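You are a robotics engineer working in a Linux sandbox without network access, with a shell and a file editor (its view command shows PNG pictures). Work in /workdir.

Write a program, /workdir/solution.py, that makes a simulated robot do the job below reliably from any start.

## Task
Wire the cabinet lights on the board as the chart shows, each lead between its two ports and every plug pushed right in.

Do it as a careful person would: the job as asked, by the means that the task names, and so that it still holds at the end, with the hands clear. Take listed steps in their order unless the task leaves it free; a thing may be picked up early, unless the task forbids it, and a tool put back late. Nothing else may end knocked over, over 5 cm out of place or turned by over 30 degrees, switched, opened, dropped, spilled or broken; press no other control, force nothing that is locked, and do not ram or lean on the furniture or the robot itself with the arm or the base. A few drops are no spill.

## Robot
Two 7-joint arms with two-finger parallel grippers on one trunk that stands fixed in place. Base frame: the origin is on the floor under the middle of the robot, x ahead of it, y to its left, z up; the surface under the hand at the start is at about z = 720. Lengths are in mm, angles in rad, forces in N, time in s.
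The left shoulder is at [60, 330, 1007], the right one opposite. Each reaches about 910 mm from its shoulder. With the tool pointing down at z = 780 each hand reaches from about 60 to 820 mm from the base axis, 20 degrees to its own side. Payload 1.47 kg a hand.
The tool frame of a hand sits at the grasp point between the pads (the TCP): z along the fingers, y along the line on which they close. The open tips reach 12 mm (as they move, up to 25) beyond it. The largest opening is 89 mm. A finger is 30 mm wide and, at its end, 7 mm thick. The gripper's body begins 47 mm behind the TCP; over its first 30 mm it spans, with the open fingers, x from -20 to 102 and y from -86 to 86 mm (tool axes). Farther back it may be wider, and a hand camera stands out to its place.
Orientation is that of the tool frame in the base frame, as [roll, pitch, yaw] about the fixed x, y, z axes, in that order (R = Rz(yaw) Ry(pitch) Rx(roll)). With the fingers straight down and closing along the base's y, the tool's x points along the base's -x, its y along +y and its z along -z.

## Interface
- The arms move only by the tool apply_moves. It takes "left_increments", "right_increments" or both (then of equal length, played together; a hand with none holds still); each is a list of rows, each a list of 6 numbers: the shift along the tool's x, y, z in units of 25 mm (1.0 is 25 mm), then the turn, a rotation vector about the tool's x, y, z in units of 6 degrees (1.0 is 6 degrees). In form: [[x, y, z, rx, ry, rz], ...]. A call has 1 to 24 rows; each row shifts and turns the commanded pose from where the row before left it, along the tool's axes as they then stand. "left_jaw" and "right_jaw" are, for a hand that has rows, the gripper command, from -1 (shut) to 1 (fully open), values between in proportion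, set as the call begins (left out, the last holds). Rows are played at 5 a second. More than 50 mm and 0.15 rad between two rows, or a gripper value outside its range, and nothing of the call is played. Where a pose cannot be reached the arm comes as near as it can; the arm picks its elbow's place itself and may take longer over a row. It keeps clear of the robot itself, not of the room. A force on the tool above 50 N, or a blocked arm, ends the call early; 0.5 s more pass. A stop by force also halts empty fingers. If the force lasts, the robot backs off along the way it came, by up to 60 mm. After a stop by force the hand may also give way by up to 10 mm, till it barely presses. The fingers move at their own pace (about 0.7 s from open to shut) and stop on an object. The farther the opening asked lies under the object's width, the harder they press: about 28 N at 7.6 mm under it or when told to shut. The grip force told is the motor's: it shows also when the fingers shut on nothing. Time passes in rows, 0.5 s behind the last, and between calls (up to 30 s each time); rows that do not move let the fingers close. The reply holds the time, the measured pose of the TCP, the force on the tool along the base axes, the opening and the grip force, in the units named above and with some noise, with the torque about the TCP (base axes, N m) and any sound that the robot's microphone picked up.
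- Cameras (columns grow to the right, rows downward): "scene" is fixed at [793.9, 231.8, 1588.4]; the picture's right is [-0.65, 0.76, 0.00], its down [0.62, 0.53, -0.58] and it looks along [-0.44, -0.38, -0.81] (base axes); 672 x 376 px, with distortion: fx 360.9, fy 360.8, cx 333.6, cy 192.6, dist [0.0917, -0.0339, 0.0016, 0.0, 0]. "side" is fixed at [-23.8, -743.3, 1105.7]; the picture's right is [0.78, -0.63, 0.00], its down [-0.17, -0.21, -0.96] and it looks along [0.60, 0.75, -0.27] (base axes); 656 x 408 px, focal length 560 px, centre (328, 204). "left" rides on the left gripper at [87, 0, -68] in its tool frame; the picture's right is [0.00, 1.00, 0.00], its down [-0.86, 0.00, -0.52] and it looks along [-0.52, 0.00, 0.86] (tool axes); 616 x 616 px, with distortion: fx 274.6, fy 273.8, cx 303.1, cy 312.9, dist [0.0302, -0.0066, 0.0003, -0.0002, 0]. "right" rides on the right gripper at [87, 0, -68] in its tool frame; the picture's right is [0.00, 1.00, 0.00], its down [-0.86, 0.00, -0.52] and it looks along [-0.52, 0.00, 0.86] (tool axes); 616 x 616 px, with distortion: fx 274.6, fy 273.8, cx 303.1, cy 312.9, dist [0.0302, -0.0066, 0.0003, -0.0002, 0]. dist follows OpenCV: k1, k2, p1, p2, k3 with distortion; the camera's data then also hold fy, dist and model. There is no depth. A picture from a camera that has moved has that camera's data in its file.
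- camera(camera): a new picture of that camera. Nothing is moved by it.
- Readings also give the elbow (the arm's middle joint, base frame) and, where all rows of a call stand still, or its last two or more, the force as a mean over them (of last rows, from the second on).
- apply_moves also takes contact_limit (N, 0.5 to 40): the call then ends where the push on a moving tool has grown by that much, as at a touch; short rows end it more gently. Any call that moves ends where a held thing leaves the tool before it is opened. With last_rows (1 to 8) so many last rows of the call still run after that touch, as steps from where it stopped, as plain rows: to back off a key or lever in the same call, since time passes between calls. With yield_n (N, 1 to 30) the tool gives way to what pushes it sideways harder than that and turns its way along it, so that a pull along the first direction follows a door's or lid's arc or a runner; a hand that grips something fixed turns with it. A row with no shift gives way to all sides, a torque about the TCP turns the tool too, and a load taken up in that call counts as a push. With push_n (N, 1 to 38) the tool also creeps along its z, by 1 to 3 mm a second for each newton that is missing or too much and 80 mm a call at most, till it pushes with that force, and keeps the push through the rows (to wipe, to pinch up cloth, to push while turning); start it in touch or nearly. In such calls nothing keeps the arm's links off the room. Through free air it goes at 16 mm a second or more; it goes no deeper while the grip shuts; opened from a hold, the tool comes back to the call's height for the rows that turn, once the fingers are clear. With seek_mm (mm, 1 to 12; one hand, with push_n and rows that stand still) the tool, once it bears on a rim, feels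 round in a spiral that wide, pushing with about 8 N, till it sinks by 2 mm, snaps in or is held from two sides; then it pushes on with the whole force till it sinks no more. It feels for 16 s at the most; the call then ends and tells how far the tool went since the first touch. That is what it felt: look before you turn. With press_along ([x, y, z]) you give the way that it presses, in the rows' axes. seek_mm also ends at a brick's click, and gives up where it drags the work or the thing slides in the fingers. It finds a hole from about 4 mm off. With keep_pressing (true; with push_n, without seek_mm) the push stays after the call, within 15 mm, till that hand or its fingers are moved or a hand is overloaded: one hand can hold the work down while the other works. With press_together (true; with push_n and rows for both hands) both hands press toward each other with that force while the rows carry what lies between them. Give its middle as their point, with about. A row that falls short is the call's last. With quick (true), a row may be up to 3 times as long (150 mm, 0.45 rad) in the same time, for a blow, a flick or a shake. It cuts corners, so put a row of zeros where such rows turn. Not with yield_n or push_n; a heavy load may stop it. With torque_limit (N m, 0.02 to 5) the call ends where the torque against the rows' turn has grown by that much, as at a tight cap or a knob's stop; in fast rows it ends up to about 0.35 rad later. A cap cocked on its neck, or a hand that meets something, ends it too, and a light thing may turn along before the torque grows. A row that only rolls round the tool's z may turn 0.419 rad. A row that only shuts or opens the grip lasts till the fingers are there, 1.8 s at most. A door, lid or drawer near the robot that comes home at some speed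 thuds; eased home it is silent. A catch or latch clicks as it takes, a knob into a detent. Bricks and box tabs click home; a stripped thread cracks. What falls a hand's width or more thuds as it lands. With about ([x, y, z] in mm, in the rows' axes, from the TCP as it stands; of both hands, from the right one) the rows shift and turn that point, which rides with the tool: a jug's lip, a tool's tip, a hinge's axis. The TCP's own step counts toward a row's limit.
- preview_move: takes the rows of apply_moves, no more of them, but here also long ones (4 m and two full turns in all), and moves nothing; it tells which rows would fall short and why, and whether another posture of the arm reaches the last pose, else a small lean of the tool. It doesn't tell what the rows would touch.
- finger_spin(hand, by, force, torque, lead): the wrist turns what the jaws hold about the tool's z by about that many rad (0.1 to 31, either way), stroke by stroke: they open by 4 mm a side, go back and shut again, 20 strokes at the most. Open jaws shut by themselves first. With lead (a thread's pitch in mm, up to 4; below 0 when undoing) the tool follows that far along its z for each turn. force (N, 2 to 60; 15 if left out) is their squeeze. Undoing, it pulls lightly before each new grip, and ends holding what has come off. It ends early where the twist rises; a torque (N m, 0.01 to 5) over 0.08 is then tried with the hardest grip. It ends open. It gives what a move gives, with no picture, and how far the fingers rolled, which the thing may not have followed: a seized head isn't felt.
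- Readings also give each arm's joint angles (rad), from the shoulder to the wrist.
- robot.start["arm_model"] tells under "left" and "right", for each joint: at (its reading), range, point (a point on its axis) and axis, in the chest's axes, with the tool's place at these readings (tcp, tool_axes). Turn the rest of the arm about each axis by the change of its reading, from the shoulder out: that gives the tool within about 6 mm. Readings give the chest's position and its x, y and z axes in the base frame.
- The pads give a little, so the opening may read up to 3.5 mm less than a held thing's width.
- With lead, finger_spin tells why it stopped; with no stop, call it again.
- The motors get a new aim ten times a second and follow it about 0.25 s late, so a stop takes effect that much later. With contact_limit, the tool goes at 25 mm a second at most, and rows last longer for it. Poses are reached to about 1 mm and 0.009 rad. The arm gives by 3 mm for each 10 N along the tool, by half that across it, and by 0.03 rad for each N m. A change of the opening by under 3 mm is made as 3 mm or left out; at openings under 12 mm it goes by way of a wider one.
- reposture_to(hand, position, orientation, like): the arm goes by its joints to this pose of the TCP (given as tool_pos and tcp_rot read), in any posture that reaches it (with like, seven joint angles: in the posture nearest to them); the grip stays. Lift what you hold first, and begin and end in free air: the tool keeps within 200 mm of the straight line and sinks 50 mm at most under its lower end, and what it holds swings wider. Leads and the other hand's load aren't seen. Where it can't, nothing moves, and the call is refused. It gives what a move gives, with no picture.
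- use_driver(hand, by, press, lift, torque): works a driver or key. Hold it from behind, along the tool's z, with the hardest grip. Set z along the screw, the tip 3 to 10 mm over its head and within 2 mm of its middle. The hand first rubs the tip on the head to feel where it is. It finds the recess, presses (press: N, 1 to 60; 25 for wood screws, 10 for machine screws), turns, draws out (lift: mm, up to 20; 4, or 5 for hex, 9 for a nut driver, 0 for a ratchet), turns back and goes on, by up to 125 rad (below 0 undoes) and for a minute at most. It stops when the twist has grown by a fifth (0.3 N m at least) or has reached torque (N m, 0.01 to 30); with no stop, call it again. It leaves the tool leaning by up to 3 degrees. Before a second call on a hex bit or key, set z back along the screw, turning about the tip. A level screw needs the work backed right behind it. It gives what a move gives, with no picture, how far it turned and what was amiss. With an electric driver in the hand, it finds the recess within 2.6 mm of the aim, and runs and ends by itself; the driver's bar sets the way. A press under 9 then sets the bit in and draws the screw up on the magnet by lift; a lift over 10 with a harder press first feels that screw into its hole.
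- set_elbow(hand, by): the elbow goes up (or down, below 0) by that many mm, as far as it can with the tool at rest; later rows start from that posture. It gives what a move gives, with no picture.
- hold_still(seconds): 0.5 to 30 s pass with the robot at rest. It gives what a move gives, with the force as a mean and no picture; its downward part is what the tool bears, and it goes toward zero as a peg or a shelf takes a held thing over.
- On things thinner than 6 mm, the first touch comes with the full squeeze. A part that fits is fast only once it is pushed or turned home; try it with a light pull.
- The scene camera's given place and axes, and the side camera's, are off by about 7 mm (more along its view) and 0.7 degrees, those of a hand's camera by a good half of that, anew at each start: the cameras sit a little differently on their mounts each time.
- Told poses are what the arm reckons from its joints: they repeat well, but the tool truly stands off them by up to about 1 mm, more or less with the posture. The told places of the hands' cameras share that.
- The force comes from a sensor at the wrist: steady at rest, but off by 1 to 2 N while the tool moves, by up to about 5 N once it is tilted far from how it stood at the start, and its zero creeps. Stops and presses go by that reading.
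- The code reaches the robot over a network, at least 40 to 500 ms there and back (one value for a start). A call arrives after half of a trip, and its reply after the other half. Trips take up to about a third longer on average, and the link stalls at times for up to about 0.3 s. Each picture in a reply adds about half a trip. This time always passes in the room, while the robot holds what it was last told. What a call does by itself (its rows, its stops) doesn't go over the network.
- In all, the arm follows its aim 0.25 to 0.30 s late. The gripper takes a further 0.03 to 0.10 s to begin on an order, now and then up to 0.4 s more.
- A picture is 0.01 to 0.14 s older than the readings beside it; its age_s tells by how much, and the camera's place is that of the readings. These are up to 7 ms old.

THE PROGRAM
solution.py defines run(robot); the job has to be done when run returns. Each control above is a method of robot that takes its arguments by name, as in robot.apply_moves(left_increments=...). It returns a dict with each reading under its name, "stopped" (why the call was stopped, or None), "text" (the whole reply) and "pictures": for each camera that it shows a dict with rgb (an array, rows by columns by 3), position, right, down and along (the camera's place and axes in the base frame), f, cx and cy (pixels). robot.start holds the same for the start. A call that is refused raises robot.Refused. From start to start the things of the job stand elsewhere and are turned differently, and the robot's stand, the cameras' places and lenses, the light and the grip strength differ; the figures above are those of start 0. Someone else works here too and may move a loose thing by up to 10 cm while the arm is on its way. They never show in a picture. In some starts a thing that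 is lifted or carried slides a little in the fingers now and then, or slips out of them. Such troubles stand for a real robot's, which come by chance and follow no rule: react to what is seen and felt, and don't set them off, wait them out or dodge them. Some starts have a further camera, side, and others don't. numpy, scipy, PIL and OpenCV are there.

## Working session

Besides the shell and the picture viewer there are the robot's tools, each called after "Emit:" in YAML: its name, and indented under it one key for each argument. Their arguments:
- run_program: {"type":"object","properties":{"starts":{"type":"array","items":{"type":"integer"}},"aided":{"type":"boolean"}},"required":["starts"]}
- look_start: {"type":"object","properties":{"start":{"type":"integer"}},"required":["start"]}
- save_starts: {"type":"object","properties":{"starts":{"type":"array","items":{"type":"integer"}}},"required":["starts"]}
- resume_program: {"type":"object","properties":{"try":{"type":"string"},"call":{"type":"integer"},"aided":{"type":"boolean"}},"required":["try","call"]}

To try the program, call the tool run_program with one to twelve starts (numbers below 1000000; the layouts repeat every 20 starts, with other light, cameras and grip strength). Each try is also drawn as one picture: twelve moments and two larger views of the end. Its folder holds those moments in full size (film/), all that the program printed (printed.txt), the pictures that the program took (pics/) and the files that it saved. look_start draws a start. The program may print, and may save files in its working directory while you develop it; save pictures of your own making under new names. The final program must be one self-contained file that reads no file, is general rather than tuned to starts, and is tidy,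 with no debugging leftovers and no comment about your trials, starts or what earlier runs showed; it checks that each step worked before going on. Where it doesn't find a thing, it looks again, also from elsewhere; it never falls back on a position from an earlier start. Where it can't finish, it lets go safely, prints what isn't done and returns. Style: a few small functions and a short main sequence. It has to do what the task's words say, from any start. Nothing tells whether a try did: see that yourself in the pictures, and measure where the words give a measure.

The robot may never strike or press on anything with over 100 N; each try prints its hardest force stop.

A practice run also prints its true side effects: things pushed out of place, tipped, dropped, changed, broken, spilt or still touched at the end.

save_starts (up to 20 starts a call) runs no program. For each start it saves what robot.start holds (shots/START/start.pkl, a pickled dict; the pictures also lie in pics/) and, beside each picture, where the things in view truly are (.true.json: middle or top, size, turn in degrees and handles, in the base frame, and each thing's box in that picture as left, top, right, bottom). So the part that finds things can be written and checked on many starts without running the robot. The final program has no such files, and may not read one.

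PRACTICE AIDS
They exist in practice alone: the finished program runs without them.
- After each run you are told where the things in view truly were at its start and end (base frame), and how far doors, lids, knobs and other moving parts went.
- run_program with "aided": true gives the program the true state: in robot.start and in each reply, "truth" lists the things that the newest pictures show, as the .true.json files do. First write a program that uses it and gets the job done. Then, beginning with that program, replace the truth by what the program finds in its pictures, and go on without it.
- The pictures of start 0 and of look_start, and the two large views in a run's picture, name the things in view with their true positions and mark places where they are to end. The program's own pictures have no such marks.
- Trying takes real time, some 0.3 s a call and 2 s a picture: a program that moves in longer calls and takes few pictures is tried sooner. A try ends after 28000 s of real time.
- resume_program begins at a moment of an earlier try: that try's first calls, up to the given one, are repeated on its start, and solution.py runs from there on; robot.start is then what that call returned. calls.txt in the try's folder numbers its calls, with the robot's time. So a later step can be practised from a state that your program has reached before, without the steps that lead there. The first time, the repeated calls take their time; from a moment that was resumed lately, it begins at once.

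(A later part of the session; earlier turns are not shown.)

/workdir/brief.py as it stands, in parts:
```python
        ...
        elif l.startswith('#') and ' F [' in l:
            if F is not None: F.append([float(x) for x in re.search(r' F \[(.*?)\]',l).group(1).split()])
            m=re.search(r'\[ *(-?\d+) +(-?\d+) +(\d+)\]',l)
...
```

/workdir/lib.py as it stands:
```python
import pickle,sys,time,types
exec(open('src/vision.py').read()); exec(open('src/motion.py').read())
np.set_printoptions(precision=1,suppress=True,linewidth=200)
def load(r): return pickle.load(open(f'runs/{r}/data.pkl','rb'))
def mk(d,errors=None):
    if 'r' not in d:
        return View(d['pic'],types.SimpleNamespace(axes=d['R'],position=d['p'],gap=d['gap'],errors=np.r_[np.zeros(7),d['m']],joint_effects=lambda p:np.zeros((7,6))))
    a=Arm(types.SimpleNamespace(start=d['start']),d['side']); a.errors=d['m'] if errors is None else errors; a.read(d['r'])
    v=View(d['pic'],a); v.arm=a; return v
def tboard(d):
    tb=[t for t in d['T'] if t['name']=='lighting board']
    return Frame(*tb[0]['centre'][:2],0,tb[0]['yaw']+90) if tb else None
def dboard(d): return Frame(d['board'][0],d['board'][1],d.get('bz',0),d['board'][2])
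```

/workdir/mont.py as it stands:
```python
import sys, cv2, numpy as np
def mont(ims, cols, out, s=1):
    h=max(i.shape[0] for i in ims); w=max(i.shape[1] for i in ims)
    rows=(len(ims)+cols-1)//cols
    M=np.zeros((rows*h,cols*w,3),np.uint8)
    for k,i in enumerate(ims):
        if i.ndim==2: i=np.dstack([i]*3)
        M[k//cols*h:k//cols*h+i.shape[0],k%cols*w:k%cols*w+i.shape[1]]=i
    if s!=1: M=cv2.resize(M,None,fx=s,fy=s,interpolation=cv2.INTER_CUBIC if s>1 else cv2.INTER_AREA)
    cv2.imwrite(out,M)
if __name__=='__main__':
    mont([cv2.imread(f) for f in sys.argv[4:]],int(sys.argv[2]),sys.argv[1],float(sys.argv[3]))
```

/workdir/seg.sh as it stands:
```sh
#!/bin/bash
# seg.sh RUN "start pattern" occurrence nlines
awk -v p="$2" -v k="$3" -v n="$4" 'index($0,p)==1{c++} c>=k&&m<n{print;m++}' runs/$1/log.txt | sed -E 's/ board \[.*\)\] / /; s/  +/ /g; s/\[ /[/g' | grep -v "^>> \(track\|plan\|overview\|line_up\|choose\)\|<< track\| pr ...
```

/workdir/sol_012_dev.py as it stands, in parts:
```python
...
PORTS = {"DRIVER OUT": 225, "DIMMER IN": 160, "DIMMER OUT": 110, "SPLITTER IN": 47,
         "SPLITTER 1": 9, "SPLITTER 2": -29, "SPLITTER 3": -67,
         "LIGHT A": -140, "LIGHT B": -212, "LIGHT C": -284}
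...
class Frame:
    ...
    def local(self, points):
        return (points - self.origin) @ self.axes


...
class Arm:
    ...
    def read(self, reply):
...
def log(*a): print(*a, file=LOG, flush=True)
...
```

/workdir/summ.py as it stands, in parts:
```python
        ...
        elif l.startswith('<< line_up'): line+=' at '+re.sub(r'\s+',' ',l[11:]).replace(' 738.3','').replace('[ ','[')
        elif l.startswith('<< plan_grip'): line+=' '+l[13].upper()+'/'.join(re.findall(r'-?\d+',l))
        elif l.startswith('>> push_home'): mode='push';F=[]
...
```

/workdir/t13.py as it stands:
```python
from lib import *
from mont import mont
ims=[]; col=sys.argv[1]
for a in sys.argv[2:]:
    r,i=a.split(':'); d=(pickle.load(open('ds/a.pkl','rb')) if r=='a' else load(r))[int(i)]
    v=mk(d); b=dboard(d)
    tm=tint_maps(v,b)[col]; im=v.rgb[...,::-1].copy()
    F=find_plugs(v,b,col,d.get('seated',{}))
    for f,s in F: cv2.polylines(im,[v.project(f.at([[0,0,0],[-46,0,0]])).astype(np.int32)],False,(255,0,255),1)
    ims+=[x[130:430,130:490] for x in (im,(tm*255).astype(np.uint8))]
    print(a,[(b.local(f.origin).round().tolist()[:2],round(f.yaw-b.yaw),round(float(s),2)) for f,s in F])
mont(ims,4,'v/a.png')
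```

```bash
cd /workdir && sed -n '/^#243 /,/^#256 /p;/^#272 /p' runs/013_start131/log.txt | sed -E 's/  +/ /g; s/\[ /[/g' | cut -c1-130; grep "shot 4[67] " runs/013_start131/log.txt | sed 's/red.*yel([^)]*)//' | cut -c1-300; echo; ./seg.sh 013_start131 ">> carry blue SPLITTER 1" 1 70 | sed -n '/>> plug_in/,/<< push_home/p' | cut -c1-110; cat > t24.py <<'EOF'
from lib import *
from mont import mont
ims=[load(r)[int(i)]['pic']['rgb'][...,::-1] for r,i in (a.split(':') for a in sys.argv[1:])]
mont(ims,min(len(ims),3),'v/a.png')
EOF
python t24.py 013_start126:67 013_start131:46 013_start131:49; cp v/a.png v/b.png; python t13.py yellow 013_start126:67
```

```text
#243 267s app l [32.1 -130.7 795.1] F [-0.2 -0.3 -0.3] g 12.4 [-0.2 1.2 1. 1.3 -0.9 0.8 -2.3] [347 337 1085]
>> hold_board LIGHT A
#244 270s app r [-119.2 -388.9 838.8] F [0.2 -0.2 -0.4] g 0.0 [-1.1 1. 1.4 2. -1. 1.3 -2.4] [216 -529 1164]
#245 272s app r [-118.2 -389.5 762.4] F [0.2 -0.7 -0.1] g 0.0 [-1. 1.1 1.3 2. -1.1 1.2 -2.4] [237 -533 1133]
#246 273s app r [-122.6 -389.7 755.4] F [0. -0.3 -0.5] g 0.0 [-1. 1.1 1.3 2. -1.1 1.2 -2.4] [235 -535 1132]
#247 274s app r [-126.6 -389.4 748.3] F [0.3 -0.2 -0.3] g 0.0 [-1. 1.1 1.3 2. -1.1 1.2 -2.4] [235 -536 1130]
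#248 276s app r [-129.1 -388.9 741.8] F [0.6 0. -0.4] g 0.0 [-1.1 1.1 1.3 2. -1.2 1.2 -2.4] [237 -539 1125]
#249 277s app r [-132.1 -388.6 736.7] F [1.1 -0.5 3.4] g 0.0 [-1.1 1.1 1.3 2.1 -1.2 1.2 -2.4] [236 -539 1123]
#250 278s app r [-132.2 -388.6 736.7] F [1.5 -3. 16.6] g 0.0 [-1.1 1.1 1.3 2.1 -1.2 1.2 -2.4] [235 -541 1124]
#251 279s app r [-132.3 -388.7 736.7] F [4. -2.4 22.6] g 0.0 [-1.1 1.1 1.3 2.1 -1.2 1.2 -2.4] [233 -542 1124]
#252 280s app r [-132.4 -388.7 736.6] F [5.3 -3.5 27.8] g 0.0 [-1.1 1.1 1.3 2.1 -1.2 1.2 -2.3] [232 -543 1124]
#253 281s app r [-132.5 -388.8 736.6] F [8.4 -0.8 27.6] g 0.0 [-1.1 1.1 1.3 2.1 -1.2 1.2 -2.3] [231 -543 1125]
#255 shot 46 l board [646.4 92.8 -0.3] 0.81 [([645.0, 93.0], 1.0)] red(27,305,738;0,90) red(27,235,738;0,90) yel(26,195,738;0,90) 
>> track_board
<< track_board [646.7 92.8 -0.3] 0.77
#256 284s app l [41.6 -131.6 796.1] F [-0.2 -0.4 -0.2] g 12.4 [-0.2 1.2 1. 1.2 -0.8 0.8 -2.3] [349 329 1077]
#272 302s app r [-128.9 -390.2 743.4] F [0.4 -0.8 -0.8] g 0.0 [-1.1 1.1 1.3 2. -1.1 1.2 -2.4] [235 -537 1128]
#255 shot 46 l board [646.4  92.8  -0.3] 0.81 [([645.0, 93.0], 1.0)]  blu(21,-247,738;-15,90) blu(60,-285,777;0,91) gre(28,-29,738;31,90) gre(59,-212,777;-1,91) bla(2,6,738;57,90) bla(40,-139,776;0,90)
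#283 shot 47 l board [646.7  92.8  -0.3] 0.77 [([655.0, 90.0], 2.0)]  blu(37,-248,738;-17,90) blu(76,-285,777;2,91) gre(38,-31,738;34,90) gre(74,-213,777;1,91) bla(11,16,738;-30,90) bla(27,26,742;27,69)

>> plug_in SPLITTER 1
#427 446s app r [17.3 1.4 826.6] F [0.3 -0.5 0.5] g 12.0 [-0.1 1.3 1.1 1.3 -1.1 0.8 -2.1] [348 -322 1078]
#428 448s app r [29.8 0.3 798.6] F [0.5 -0.6 0.5] g 12.0 [-0.1 1.3 1.1 1.2 -1.1 0.8 -2.1] [352 -309 1060]
>> hold_board SPLITTER 1
#429 450s app l [-117.5 199.2 839.3] F [0.1 -0.2 0. ] g 0.0 [-1. 0.6 1.2 2. -0.6 1.1 -2.6] [206 459 1232]
#430 452s app l [-118.4 198.9 760.9] F [-0.5 -0.4 0.3] g 0.0 [-0.9 0.8 1. 2.1 -0.8 1. -2.5] [239 467 1200]
#431 453s app l [-119.8 199.6 758.4] F [-0.9 1.9 8.6] g 0.0 [-0.9 0.8 1. 2.1 -0.8 0.9 -2.5] [237 468 1202]
#432 454s app l [-120.1 199.5 758.2] F [-0.8 2. 21. ] g 0.0 [-0.9 0.7 1. 2.1 -0.8 0.9 -2.5] [236 468 1203]
#433 455s app l [-120.4 199.5 758. ] F [1.8 2.5 25.5] g 0.0 [-0.9 0.7 1. 2.1 -0.8 0.9 -2.5] [235 468 1204]
#434 456s app l [-120.6 199.5 757.9] F [5.6 1.6 25.4] g 0.0 [-0.9 0.7 1. 2.1 -0.8 0.9 -2.5] [234 468 1205]
#435 457s app l [-120.8 199.6 757.8] F [8.8 0.6 25.8] g 0.0 [-0.9 0.7 1. 2.1 -0.8 0.9 -2.5] [233 468 1206]
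#436 458s app l [-120.8 199.5 757.8] F [6.1 1.3 30.7] g 0.0 [-0.9 0.7 1. 2.1 -0.8 0.9 -2.5] [233 468 1206]
#438 shot 71 r red(26,305,738;-0,90) red(26,235,738;-0,90) yel(26,195,738;-0,90) yel(26,125,738;-0,90) blu(40,
#439 461s app r [39.3 1.6 798.4] F [0.5 -0.5 0.6] g 12.0 [-0.1 1.3 1.1 1.2 -1.1 0.8 -2.2] [353 -302 1053]
>> push_home
#440 462s app r [40.9 0.8 798.8] F [-2.1 -2.3 1. ] g 12.4 [-0.1 1.3 1.1 1.2 -1.1 0.8 -2.2] [353 -301 1052]
#441 463s app r [42. 0.7 798.7] F [-5.6 -4. 1.6] g 12.4 [-0.1 1.3 1.1 1.1 -1.1 0.8 -2.2] [352 -299 1051]
#442 464s app r [43. 1.1 797.9] F [-8.4 -4.6 1.6] g 12.4 [-0. 1.3 1.1 1.1 -1.1 0.8 -2.2] [353 -296 1050]
#443 465s app r [44.1 1.1 797.8] F [-11.1 -5.2 0.7] g 12.4 [-0. 1.4 1.1 1.1 -1.1 0.8 -2.2] [352 -295 1048]
#444 466s app r [44.4 1. 797.9] F [-12.7 -4.7 0.1] g 12.4 [-0. 1.4 1.1 1.1 -1.1 0.8 -2.2] [353 -293 1047]
#445 466s app r [45.3 1. 797.3] F [-15. -6. 0.5] g 12.4 [-0. 1.4 1.1 1.1 -1.1 0.8 -2.2] [352 -293 1047]
#446 467s app r [45.6 0.9 797.2] F [-17.2 -5.5 0.1] g 12.4 [-0. 1.4 1.1 1.1 -1.1 0.8 -2.2] [353 -292 1045]
#447 468s app r [46. 0.9 797. ] F [-19.2 -5.8 -0.3] g 12.4 [-0. 1.4 1.1 1.1 -1.1 0.8 -2.2] [352 -290 1045]
#448 469s app r [47. 1.1 796.6] F [-21.7 -5.9 -0.1] g 12.4 [-0. 1.4 1.1 1.1 -1.1 0.8 -2.3] [351 -289 1044]
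#449 470s app r [47.4 0.8 796.4] F [-21.8 -4.2 -0.9] g 12.0 [-0. 1.4 1.1 1.1 -1.1 0.8 -2.3] [353 -288 1043]
#450 471s app r [49.2 0.9 796.3] F [-23.7 -5.1 -0.3] g 12.0 [-0. 1.4 1.1 1. -1.1 0.9 -2.3] [352 -287 1042]
#451 472s app r [50.1 0.9 796.1] F [-24.4 -4.5 -0.1] g 12.0 [-0. 1.4 1.1 1. -1.1 0.9 -2.3] [352 -285 1040]
#452 473s app r [51.6 0.9 796.1] F [-26.3 -4.8 0.7] g 12.0 [-0. 1.4 1.1 1. -1.1 0.9 -2.3] [351 -284 1039]
#453 474s app r [52.8 0.8 796.1] F [-26.6 -3.9 -0.3] g 12.0 [0. 1.4 1.1 1. -1. 0.9 -2.3] [352 -282 1038]
#454 474s app r [53.7 0.7 796. ] F [-29.7 -5.3 0.1] g 12.4 [0. 1.4 1.1 1. -1. 0.9 -2.3] [352 -280 1038]
#455 476s app r [53.9 0.7 796.1] F [-33.7 -6.3 0.9] g 12.4 [0. 1.4 1.1 1. -1. 0.9 -2.3] [352 -279 1036]
#456 476s app r [54.1 0.8 796.2] F [-35.2 -5.8 0.3] g 12.4 [0. 1.4 1.1 1. -1. 0.9 -2.3] [352 -277 1036]
#457 477s app r [60.8 0.1 796. ] F [-24.4 -0.7 -2.2] g 12.0 [0. 1.4 1.1 0.9 -1. 0.9 -2.3] [351 -274 1033]
#458 479s app r [60.4 -0.1 795.7] F [-8.4 8.3 -5.6] g 12.4 [0. 1.4 1.1 1. -1. 0.9 -2.3] [351 -279 1035]
#459 480s app r [60.1 0. 795.9] F [-5.3 6.7 -3.9] g 12.4 [0. 1.4 1.1 1. -1.1 0.8 -2.3] [352 -280 1036]
#460 480s app r [60. 0. 795.9] F [-4.1 5.4 -3.2] g 12.4 [0. 1.4 1.1 1. -1.1 0.8 -2.3] [352 -282 1038]
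#461 481s app r [59.9 0.1 795.8] F [-0.3 6.2 -2.9] g 12.4 [0. 1.4 1.1 1. -1.1 0.8 -2.3] [351 -283 1038]
#462 482s app r [59.9 0.1 795.8] F [-4.5 2.1 -0.7] g 12.4 [0. 1.4 1.1 1. -1.1 0.8 -2.3] [351 -283 1038]
#463 483s app r [59.7 0.2 795.7] F [-0.2 4. -0.6] g 12.4 [-0. 1.4 1.1 1. -1.1 0.8 -2.3] [351 -284 1039]
#464 484s app r [59.7 0.2 795.7] F [-1. 2.5 -0.4] g 12.4 [-0. 1.4 1.1 1. -1.1 0.8 -2.3] [351 -284 1039]
<< push_home False
013_start126:67 [([41.0, 196.0], 44, 0.76)]
```

View /workdir/v/b.png

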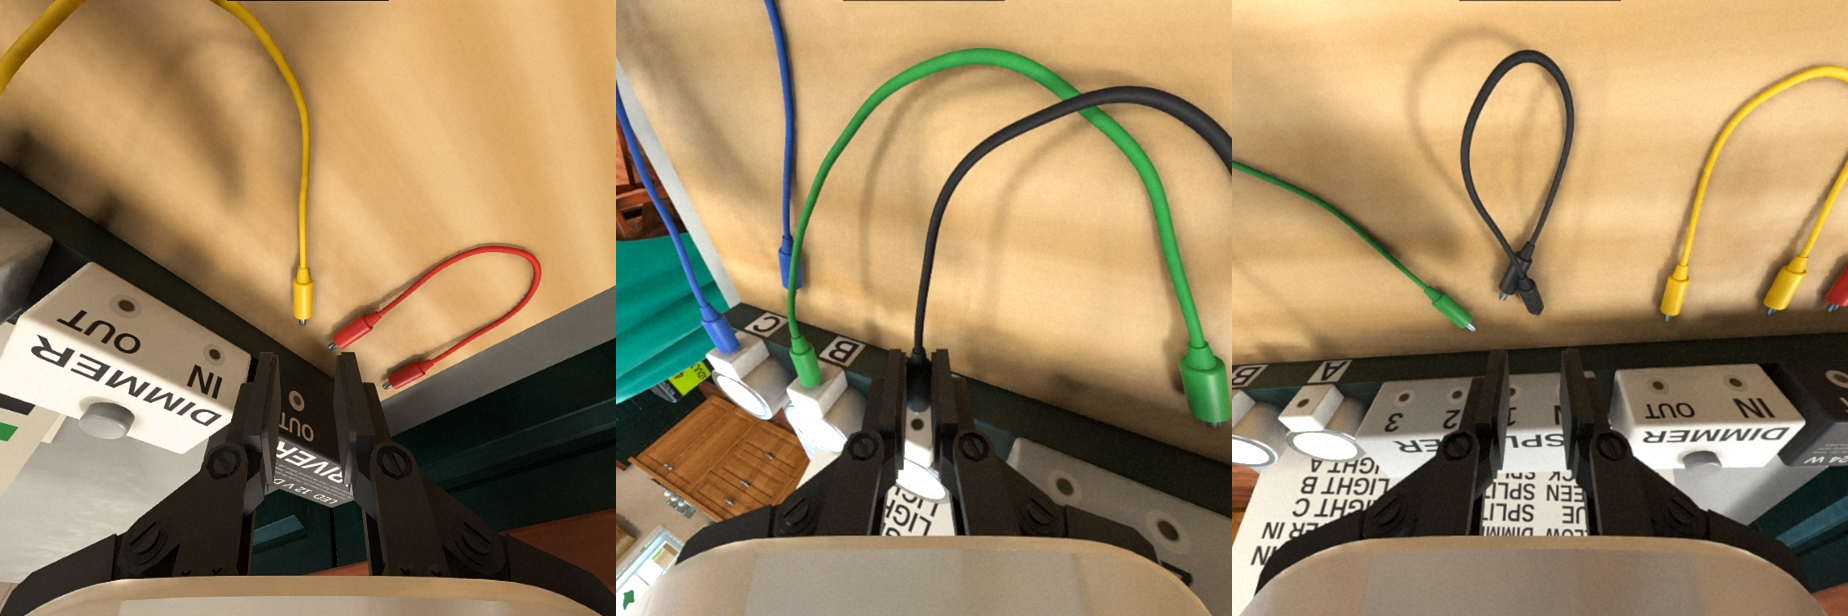

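View /workdir/v/a.png

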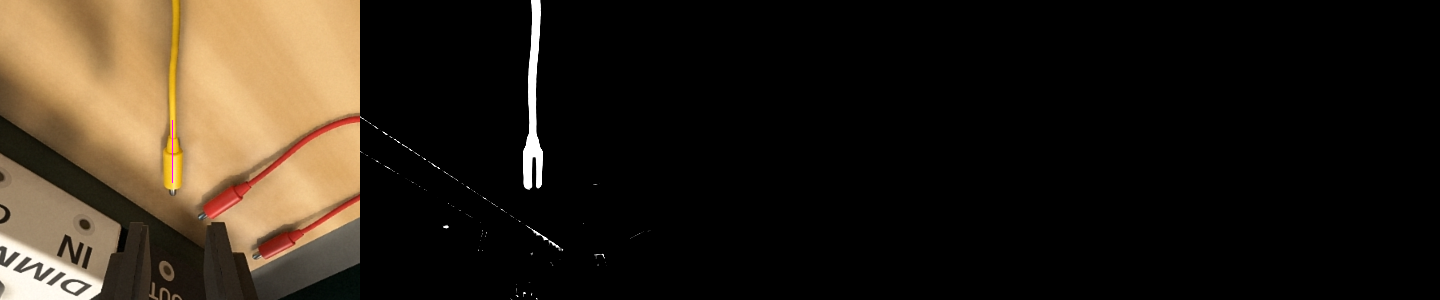

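```bash
cd /workdir && cat > t25.py <<'EOF'
from lib import *
import glob,re
A=[]
for R in sorted(glob.glob('runs/01[23]_*')):
    r=R[5:]; D=load(r)
    for i,d in enumerate(D):
        if d['tag']!='hold_board': continue
        v=mk(d); a=v.arm; b=dboard(D[i+1]) if r!='013_start131' else dboard(d)
        T=[t for t in d['T'] if 'plug' in t['name']]
        if not T: continue
        t=min(T,key=lambda t:np.linalg.norm(t['centre']-a.position))
        if np.linalg.norm(t['centre']-a.position)>40: continue
        c=b.local(np.array(t['centre'],float)); port=min(PORTS,key=lambda p:abs(PORTS[p]-c[1]))
        A.append((r,i,port,*(c-[40,PORTS[port],777]),t['yaw']+90-b.yaw,t['tilt']-90))
M=np.array([a[3:] for a in A]); print(len(A),np.percentile(M,[0,2,50,98,100],axis=0).T)
for a in A:
    if abs(a[4])>1.4 or abs(a[5])>1.5 or abs(a[6])>3 or abs(a[7])>3 or a[0]=='013_start131': print(a[:3],np.array(a[3:]))
EOF
python t25.py; grep "shot 7[123] " runs/013_start131/log.txt | sed 's/red.*yel([^)]*)//' | cut -c1-150; python t24.py 013_start131:71 013_start131:76
```

```text
179 [[-0.9 -0.5  1.4  3.4  4.3]
 [-2.2 -1.6 -0.1  1.6  1.9]
 [-1.3 -1.2 -0.   1.4  1.9]
 [-2.9 -0.9  0.   0.8  1.2]
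 [ 0.   0.   0.   3.   5. ]]
('012_start21', 72, 'DIMMER IN') [ 0.  -1.4 -0.3  0.1  0. ]
('012_start30', 52, 'SPLITTER 3') [0.8 1.6 0.8 0.5 0. ]
('012_start30', 56, 'SPLITTER 2') [ 0.1  1.9 -1.2  0.6  0. ]
('012_start42', 45, 'LIGHT A') [ 3.1 -1.5 -1.  -0.7  1. ]
('012_start42', 57, 'SPLITTER 1') [ 2.6 -1.6  0.   0.3  0. ]
('012_start43', 48, 'LIGHT A') [ 3.1 -2.2 -0.1 -0.2  0. ]
('012_start45', 44, 'LIGHT B') [0.4 1.  1.9 0.1 4. ]
('012_start45', 52, 'SPLITTER 3') [ 1.1  1.7 -0.1 -0.5  0. ]
('013_start108', 52, 'SPLITTER 3') [ 1.2  1.6  1.4 -1.7  3. ]
('013_start108', 60, 'SPLITTER 1') [-0.1  1.5  1.4  0.4  0. ]
('013_start109', 48, 'LIGHT A') [ 1.9 -1.6 -1.   0.   0. ]
('013_start109', 52, 'SPLITTER 3') [ 1.7  1.4 -0.  -0.1  0. ]
('013_start112', 37, 'LIGHT C') [ 1.7  1.4 -0.2 -0.1  1. ]
('013_start112', 72, 'DIMMER IN') [-0.3 -0.5  1.8 -0.1  4. ]
('013_start114', 44, 'LIGHT B') [-0.2 -1.6  0.  -0.1  0. ]
('013_start114', 48, 'LIGHT A') [ 1.5 -1.4  0.  -0.2  1. ]
('013_start115', 44, 'LIGHT B') [ 2.6 -2.  -0.  -0.7  0. ]
('013_start115', 48, 'LIGHT A') [ 3.8 -1.7 -0.   0.3  3. ]
('013_start117', 64, 'SPLITTER IN') [ 0.2 -2.1 -0.2 -0.3  0. ]
('013_start118', 76, 'DRIVER OUT') [ 1.4 -0.2  0.1 -2.9  5. ]
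('013_start119', 60, 'SPLITTER 1') [-0.5  1.6  0.9 -0.2  0. ]
('013_start119', 68, 'DIMMER OUT') [ 0.4 -1.5 -0.1  0.8  0. ]
('013_start119', 72, 'DIMMER IN') [ 0.3 -1.5 -1.1 -0.2  0. ]
('013_start131', 35, 'LIGHT C') [0.  0.3 0.3 0.3 0. ]
('013_start131', 42, 'LIGHT B') [-0.1  0.6  1.3  0.3  3. ]
('013_start131', 46, 'LIGHT A') [-0.3  0.7 -0.7  0.2  0. ]
('013_start131', 67, 'SPLITTER 2') [-0.1  1.1  0.3  0.6  1. ]
('013_start131', 71, 'SPLITTER 1') [ 0.1 -0.1  1.3 -0.3  2. ]
('013_start131', 75, 'SPLITTER 1') [ 0.2  0.8  0.3 -0.7  0. ]
('013_start131', 79, 'SPLITTER IN') [-0.2 -0.   1.3 -0.6  0. ]
('013_start131', 86, 'DIMMER OUT') [-0.3 -0.1  0.3  0.5  0. ]
('013_start131', 90, 'DIMMER IN') [-0.1  0.1  1.3  0.6  0. ]
('013_start131', 94, 'DRIVER OUT') [ 1.  -1.   0.3 -0.4  0. ]
#438 shot 71 r board [656.3  90.5  -0.3] 2.3 [([655.0, 90.0], 2.0)]  blu(40,9,778;-0,92) blu(59,-284,777;-0,91) gre(59,-29,777;1,91) gre(58,-212,777;-
#477 shot 72 l board [656.4  90.   -0.3] 2.49 [([662.0, 89.0], 3.0)]  blu(15,-242,738;-26,90) blu(71,-284,777;-0,91) gre(66,-30,777;3,91) gre(69,-212,
#479 shot 73 r board [656.4  90.   -0.3] 2.49 [([662.0, 89.0], 3.0)]  blu(15,-242,738;-26,90) blu(71,-284,777;-0,91) gre(66,-30,777;3,91) gre(69,-212,
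```

View /workdir/v/a.png

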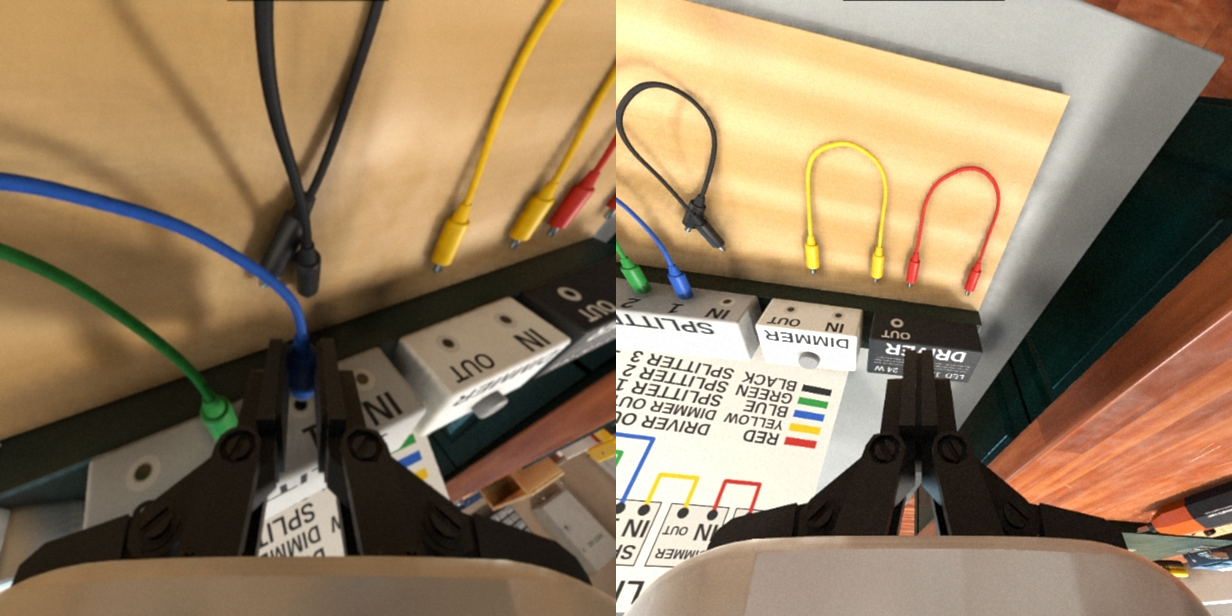

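```bash
cd /workdir && cat > t26.py <<'EOF'
from lib import *
import glob,re
P=[]
for R in sorted(sum([glob.glob(g) for g in sys.argv[1:]],[])):
    L=open(R+'/log.txt').read().split('\n'); F=None
    for l in L:
        if l.startswith('<< plan_grip'): g=l[13:]
        if l.startswith('>> plug_in'): port=l[11:]
        if l.startswith('>> push_home'): F=[]; snap=False
        elif l.startswith('<< push_home'):
            if F: P.append((R[5:],port,g,np.array(F),'True' in l))
            F=None
        elif F is not None and ' F [' in l and not snap:
            a,b=re.findall(r'\[(.*?)\]',l)[:2]; F.append([float(x) for x in (a+' '+b).split()]); snap='snap' in l
im=np.full((700,1500,3),255,np.uint8)
for k in range(0,40,5): cv2.line(im,(0,680-k*18),(1500,680-k*18),(200,)*3); cv2.putText(im,str(k),(0,680-k*18),0,.4,0)
S=[]
for n,(r,port,g,F,ok) in enumerate(P):
    pitch=int(re.findall(r'-?\d+',g)[0]); x=F[:,0]-(56.5-24.4*np.sin(np.radians(pitch))); f=-F[:,3]
    S.append((f[:-1].max(),x[-1],x[-2],np.hypot(F[:,4],F[:,5])[:-1][f[:-1].argmax()],x[f[:-1].argmax()],len(f),port,g))
    if n%3==0 or not ok:
        o=500*min(2,int(f[:-1].max()//7.5-1) if f[:-1].max()>7.5 else 0)
        cv2.polylines(im,[np.c_[o+300+x*25,680-f*18].astype(np.int32)],False,(0,0,255) if not ok else tuple(np.random.randint(0,200,3).tolist()),1,cv2.LINE_AA)
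for o in(300,800,1300): cv2.line(im,(o,0),(o,700),(0,0,0))
cv2.imwrite('v/a.png',im)
A=np.array([s[:6] for s in S])
for lo,hi in((0,11),(11,14),(14,17),(17,20),(20,40)):
    m=(A[:,0]>=lo)&(A[:,0]<hi)
    if m.any(): print(lo,m.sum(),'x snap',np.percentile(A[m,1],[0,50,100]),'x at peak',np.percentile(A[m,4],[0,50,100]),'side',np.percentile(A[m,3],[0,50,100]),'steps',np.median(A[m,5]))
for p in PORTS: print(p,np.percentile([s[0] for s in S if s[6]==p],[0,50,100]),end='; ')
EOF
python t26.py "runs/01[23]_*"
```

```text
0 34 x snap [-4.1 -0.1  1.7] x at peak [-7.5 -3.2 -1.4] side [0.5 2.  5.2] steps 6.0
11 39 x snap [-2.8 -0.2  2.1] x at peak [-5.8 -3.4 -0. ] side [0.7 1.9 7. ] steps 7.0
14 33 x snap [-1.7  0.1  8.1] x at peak [-5.3 -3.6 -1.4] side [0.3 1.6 3.7] steps 8.0
17 42 x snap [-3.2  0.2  2.4] x at peak [-6.3 -3.4 -1.5] side [0.5 2.5 6.2] steps 8.0
20 31 x snap [-1.   0.9  9.5] x at peak [-5.3 -2.7  3.9] side [0.1 2.  5.8] steps 9.0
DRIVER OUT [ 8.6 16.8 22.1]; DIMMER IN [ 9.7 14.3 22.7]; DIMMER OUT [ 8.  15.8 22.6]; SPLITTER IN [ 7.3 15.9 20.6]; SPLITTER 1 [ 8.2 16.3 35.2]; SPLITTER 2 [10.6 15.3 22.2]; SPLITTER 3 [ 7.6 17.2 23.1]; LIGHT A [ 7.6 14.9 23.1]; LIGHT B [ 8.3 16.4 21.9]; LIGHT C [ 7.4 15.2 22.2]; 
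```

View /workdir/v/a.png

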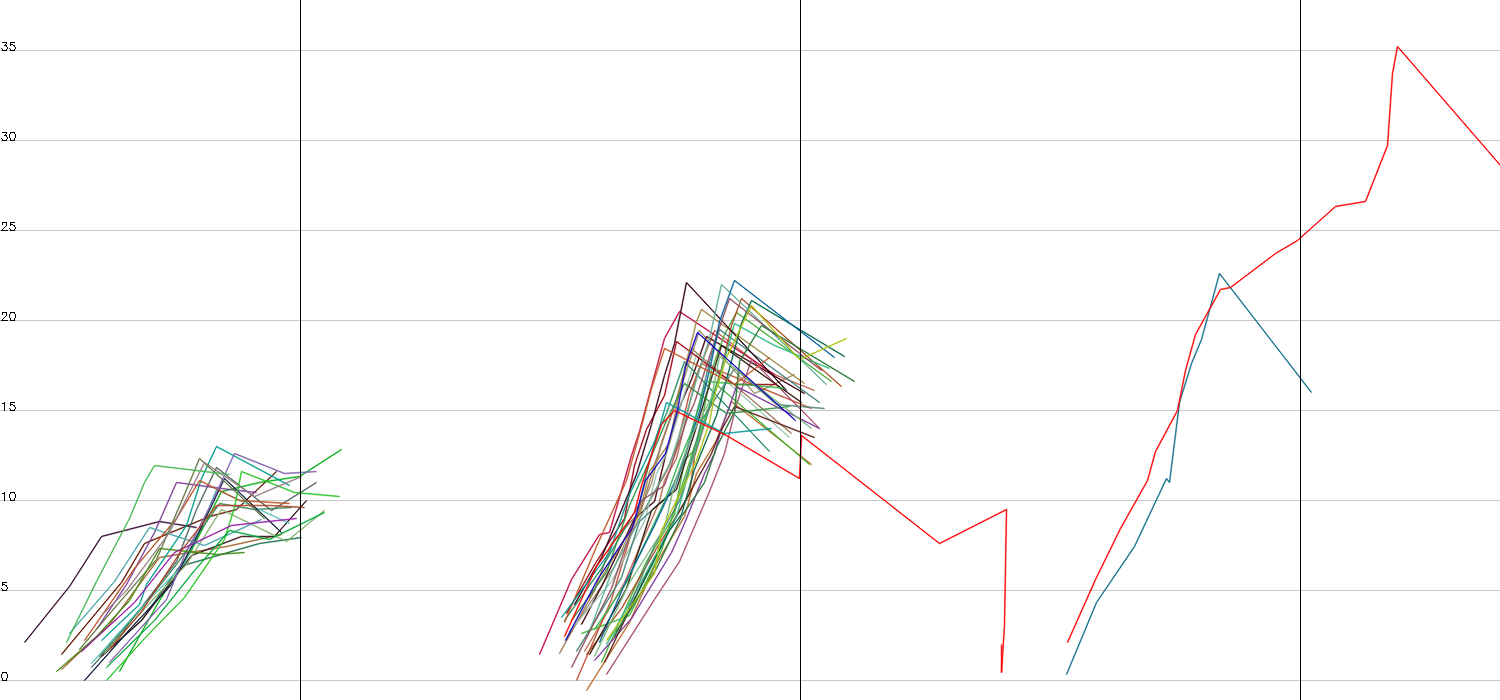

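```bash
cd /workdir && cat src/vision.py
```

```text
"""Wires the cabinet lights: one hand plugs each lead in while the other holds the board."""
from itertools import product

import cv2
import numpy as np
from scipy import ndimage
from scipy.optimize import least_squares
from scipy.spatial.transform import Rotation

# The board's own frame: origin under its middle, x towards the ports, y to the left (mm).
NEAR, FACE, END = -145.0, 75.0, 330.0
WOOD_Z, LYING_Z, PORT_Z = 732.0, 738.3, 777.0
PORTS = {"DRIVER OUT": 225, "DIMMER IN": 160, "DIMMER OUT": 110, "SPLITTER IN": 47,
         "SPLITTER 1": 9, "SPLITTER 2": -29, "SPLITTER 3": -67,
         "LIGHT A": -140, "LIGHT B": -212, "LIGHT C": -284}

# Shares of red, green and blue in a picture that is balanced on the board's wood.
TINTS = {"wood": (.335, .333, .332), "red": (.53, .205, .265), "yellow": (.42, .42, .16),
         "black": (.255, .305, .44), "green": (.185, .47, .345), "blue": (.13, .245, .625)}

# A plug's body, strain relief and cord: from, to (along it, from its shoulder) and radius.
PLUG_PARTS = ((-28, 0, 6.2), (-33, -28, 4.1), (-38, -33, 3.4), (-46, -38, 2.0))

# The chart's wiring, ordered so that no lead is trapped under another. The blue lead's second
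# plug waits aside (None) until the green and black leads, which lie inside it, are in.
STEPS = [("blue", "LIGHT C"), ("blue", None), ("green", "LIGHT B"), ("black", "LIGHT A"),
         ("black", "SPLITTER 3"), ("green", "SPLITTER 2"), ("blue", "SPLITTER 1"),
         ("yellow", "SPLITTER IN"), ("yellow", "DIMMER OUT"), ("red", "DIMMER IN"), ("red", "DRIVER OUT")]
ASIDE = (35, -248, LYING_Z)

# The left hand's tilts (yaw, pitch, roll) and places along the board for calibrating; the right mirrors them.
SURVEY = list(product([(-30, 10, 0), (0, 15, -25), (0, 35, 0), (0, 7, 15), (50, 10, 0)], [30, 130, 225]))
ERROR_SIZES = np.repeat([0.02, 10, 0.02], [7, 3, 3])

DOWN = np.diag([-1.0, 1.0, -1.0])
ELBOW_OUT = [-1.4, 0.5, 1.8, 2.4, -0.5, 1.0, -2.2]
FINGER, OPEN, HOVER, CARRY_Z = 24.4, 24.0, 75.0, 805.0
GIVE = np.array([0.35, 0.2, 0.33])  # mm that the arm's aim moves for each newton
HOLD = (10, 0, 30)  # force on the hand that holds the board


def turn(yaw=0.0, pitch=0.0, roll=0.0):
    """Degrees; pitch swings hanging fingers forward, roll swings them to the left."""
    return Rotation.from_euler("ZXY", [yaw, roll, -pitch], degrees=True).as_matrix()


def grid(xs, ys, zs):
    return np.stack(np.meshgrid(xs, ys, zs, indexing="ij"), -1).squeeze()


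class Frame:
    """An upright frame, of the board or of a plug (origin at its shoulder, x along its pin)."""

    def __init__(self, x, y, z, yaw):
        self.origin, self.yaw, self.axes = np.array([x, y, z]), yaw, turn(yaw)

    def at(self, points):
        return self.origin + np.asarray(points, float) @ self.axes.T

    def local(self, points):
        return (points - self.origin) @ self.axes


class View:
    """A hand camera's picture, placed by the arm's readings and their known errors."""

    def __init__(self, picture, arm):
        self.picture, self.rgb = picture, picture["rgb"]
        corners = [[x, side * (arm.gap / 2 + y), z] for x in (-16, 16) for side in (-1, 1)
                   for y, z in ((9, 25), (22, -5), (50, -47))]
        self.fingers = arm.position + corners @ arm.axes.T
        self.effects = np.vstack([arm.joint_effects(picture["position"]), np.kron(np.eye(2), arm.axes.T)])
        self.correct(arm.errors)

    def correct(self, errors):
        shift, spin = np.split(errors @ self.effects, 2)
        self.eye = self.picture["position"] + shift
        self.axes = Rotation.from_rotvec(spin).apply([self.picture[k] for k in ("right", "down", "along")])

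    def project(self, points):
        pic, seen = self.picture, (points - self.eye) @ self.axes.T
        x, y = (seen[..., k] / np.maximum(seen[..., 2], 1e-3) for k in (0, 1))
        k1, k2, p1, p2, k3 = pic.get("dist", np.zeros(5))
        r = np.minimum(x * x + y * y, 4)
        gain = 1 + r * (k1 + r * (k2 + r * k3))
        u = x * gain + 2 * p1 * x * y + p2 * (r + 2 * x * x)
        v = y * gain + 2 * p2 * x * y + p1 * (r + 2 * y * y)
        return np.stack([pic["f"] * u + pic["cx"], pic.get("fy", pic["f"]) * v + pic["cy"]], -1)

    def sample(self, image, points):
        """The image's values where a grid of points appears in it, zero outside."""
        pixels = self.project(points).clip(-1e4, 1e4).astype(np.float32)
        return cv2.remap(image.astype(np.float32), pixels, None, cv2.INTER_LINEAR)


def find_board(views, step=3.0):
    """The board's rough frame, from its bare wood, or None."""
    points = grid(np.arange(0, 1000, step), np.arange(-750, 750, step), WOOD_Z)
    votes = 0
    for view in views:
        hue, sat, val = cv2.split(cv2.cvtColor(cv2.GaussianBlur(view.rgb, (0, 0), 1), cv2.COLOR_RGB2HSV))
        wood = (hue >= 13) & (hue <= 27) & (sat > 70) & (val > 70)
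        votes = votes + view.sample(np.where(wood, 1, -1), points)
    patch, best, board = grid(np.arange(-90, 91) * step, np.arange(-130, 131) * step, 0), 0.55, None
    for yaw in range(-20, 21):
        x, y, _ = np.moveaxis(patch @ turn(yaw), -1, 0)
        shape = (x > NEAR) & (x < FACE) & (abs(y) < END)
        match = cv2.filter2D(votes.clip(-1, 1), -1, shape / shape.sum(), borderType=cv2.BORDER_CONSTANT)
        if match.max() > best:
            best, board = match.max(), Frame(*points.reshape(-1, 3)[match.argmax(), :2], 0, yaw)
    return board


def find_hole(view, board, port, reach, step=0.4):
    """The pixel of a port's dark hole, sought within reach of where it should be, or None."""
    span = np.arange(-reach - 8, reach + 8.1, step)
    points = board.at(grid(FACE, PORTS[port] + span, PORT_Z + span))
    sight, pixels = board.at([FACE, PORTS[port], PORT_Z]) - view.eye, view.project(points)
    if pixels.min() < 3 or pixels.max() > len(view.rgb) - 4 or sight @ board.axes[:, 0] < 0.3 * np.linalg.norm(sight):
        return None
    face = view.sample(np.log(view.rgb.mean(2) + 10), points)
    y, z = np.meshgrid(*[np.arange(-17, 18) * step] * 2)
    radius, angle = np.hypot(y, z), np.arctan2(y, z)
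    masks = [radius < 2.8] + [(abs(radius - 5.25) < 0.95) & (np.cos(angle - k * np.pi / 4) > 0.9) for k in range(8)]
    middle, *rim = [cv2.filter2D(face, -1, mask / mask.sum()) for mask in masks]
    y, z = np.meshgrid(span, span, indexing="ij")
    score = np.where(np.hypot(y, z) < reach, np.min(rim, 0) - middle - np.ptp(rim, axis=0) / 2, -1)
    peak = np.unravel_index(score.argmax(), score.shape)
    if score[peak] < 0.25:
        return None
    light, centre = np.mean(rim, 0)[peak], (y[peak], z[peak])
    dark = np.clip(2 * (light - face) / (light - middle[peak]) - 0.5, 0, 1)
    for _ in range(3):
        weights = dark * (np.hypot(y - centre[0], z - centre[1]) < 5) + 1e-9
        centre = np.average(y, weights=weights), np.average(z, weights=weights)
    return view.project(board.at([FACE, PORTS[port] + centre[0], PORT_Z + centre[1]]))


def tint_maps(view, board):
    """For each of TINTS, how much each pixel looks like it, from 0 to 1."""
    spots = board.at(grid(np.arange(NEAR, FACE, 4), np.arange(-END, END, 4), WOOD_Z))
    wood = view.sample(view.rgb, spots).reshape(-1, 3)
    wood = wood[(wood[:, 0] > 1.3 * wood[:, 2]) & (wood[:, 0] > 60)]
    if len(wood) < 100:
        return {name: np.zeros(view.rgb.shape[:2]) for name in TINTS}
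    balanced = cv2.GaussianBlur(view.rgb + np.float32(1), (0, 0), 0.7) / np.median(wood, 0)
    shares = balanced / balanced.sum(2, keepdims=True)
    unlike = {name: np.linalg.norm(shares - tint, axis=2) for name, tint in TINTS.items()}
    first, second = np.sort(list(unlike.values()), 0)[:2]
    tints = {name: np.clip(0.5 + (first + second - 2 * own) / 0.1, 0, 1) for name, own in unlike.items()}
    light = balanced.mean(2)
    around = cv2.morphologyEx(light, cv2.MORPH_CLOSE, np.ones((41, 41))).clip(0.4, 1.2)
    dark = np.clip((0.77 - light / around) / 0.25 + np.minimum(shares[..., 2] - 0.345, 0.02) / 0.06, 0, 1)
    plain = np.minimum(tints["wood"] + tints["black"], 1)
    return {**tints, "black": dark * (0.7 * plain + 0.3 * tints["black"]), "wood": tints["wood"] * (1 - dark)}


def outside_plug(eye, points):
    """How far points level with a plug's axis appear outside its outline; all in the plug's frame."""
    dx, dy, dz = np.moveaxis(points - eye, -1, 0)
    across = np.hypot(dy, dz)
    off = abs(points[..., 1] * dz) / across
    along = points[..., 0] - points[..., 1] * dx * dy / across ** 2
    parts = []
    for start, end, radius in PLUG_PARTS:
        chord = np.sqrt(np.clip(radius ** 2 - off ** 2, 0, None)) * abs(dx) / across
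        parts.append(np.max([off - radius, start - along - chord, along - chord - end], 0))
    return np.min(parts, 0)


def fit_plug(view, tint, guess):
    """The plug's frame near a guess, and how well its outline agrees with the picture (up to 1)."""
    points = guess.at(grid(np.arange(-46, 18.1, 0.8), np.arange(-14, 14.1, 0.8), 0))
    seen = view.sample(tint, points).ravel()

    def misfit(values):
        x, y, yaw, blur = values
        plug = Frame(x, y, guess.origin[2], yaw)
        outside = outside_plug(plug.local(view.eye), plug.local(points)).ravel()
        return 0.5 - 0.5 * np.tanh(outside - 1.5 * np.tanh(blur)) - seen

    fit = least_squares(misfit, [*guess.origin[:2], guess.yaw, 0], x_scale=[1, 1, 3, 0.3], ftol=1e-3, max_nfev=25)
    return Frame(*fit.x[:2], guess.origin[2], fit.x[2]), 1 - 2 * fit.cost / (np.sum((fit.fun + seen) ** 2) + 1)


def find_plugs(view, board, colour, seated, step=1.5):
    """The plugs of a colour that lie on the board, as (frame, agreement)."""
    tints = tint_maps(view, board)
    boxes = [board.at(grid([FACE - 38, FACE], PORTS[port] + np.array([-7, 7]), [PORT_Z - 7, PORT_Z + 7])) for port in seated]
    for corners in [view.fingers, *boxes]:
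        pixels = view.project(corners).reshape(-1, 2)
        if abs(pixels).max() < 2000:
            cv2.fillConvexPoly(tints[colour], cv2.convexHull(pixels.astype(np.int32)), 0)
    points = board.at(grid(np.arange(NEAR, FACE - 8, step), np.arange(2 - END, END, step), LYING_Z))
    own, wood = view.sample(tints[colour], points), view.sample(tints["wood"], points)
    patch, yaws, scores = grid(*[np.arange(-24, 25) * step] * 2, 0), np.arange(-180, 180, 10), []
    for yaw in yaws:
        u, v, _ = np.moveaxis(patch @ turn(yaw), -1, 0)
        body = (abs(u) < 12) & (abs(v) < 4.5) | (abs(u + 21) < 9) & (abs(v) < 2)
        around = (abs(u + 2) < 28) & (abs(v) < 14) & ((abs(v) > 8.5) | (u > 18))
        scores.append(cv2.filter2D(own, -1, body / body.sum() - around / around.sum())
                      * np.minimum(1, 2.5 * cv2.filter2D(wood, -1, around / around.sum())))
    best, plugs = np.max(scores, 0), []
    peaks = (best > 0.45) & (best == ndimage.maximum_filter(best, 11))
    for i, j in np.argwhere(peaks)[np.argsort(-best[peaks])[:4]]:
        yaw = yaws[np.argmax([score[i, j] for score in scores])]
        ways = board.yaw + np.array([yaw, yaw % 360 - 180])
        fits = [fit_plug(view, tints[colour], Frame(*points[i, j] + turn(way) @ [14, 0, 0], way)) for way in ways]
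        plugs.append(max(fits, key=lambda fit: fit[1]))
    return [(plug, agreement) for plug, agreement in plugs if well_seen(view, board, plug)]


def well_seen(view, board, plug):
    pixels, eye = view.project(plug.at([[-46, 0, 0], [8, 0, 0]])), plug.local(view.eye)
    x, y, _ = board.local(plug.at([-14, 0, 0]))
    in_picture = pixels.min() > 12 and pixels.max() < len(view.rgb) - 12
    return in_picture and eye[2] > 0.5 * np.linalg.norm(eye) and NEAR < x < FACE - 8 and abs(y) < END
```

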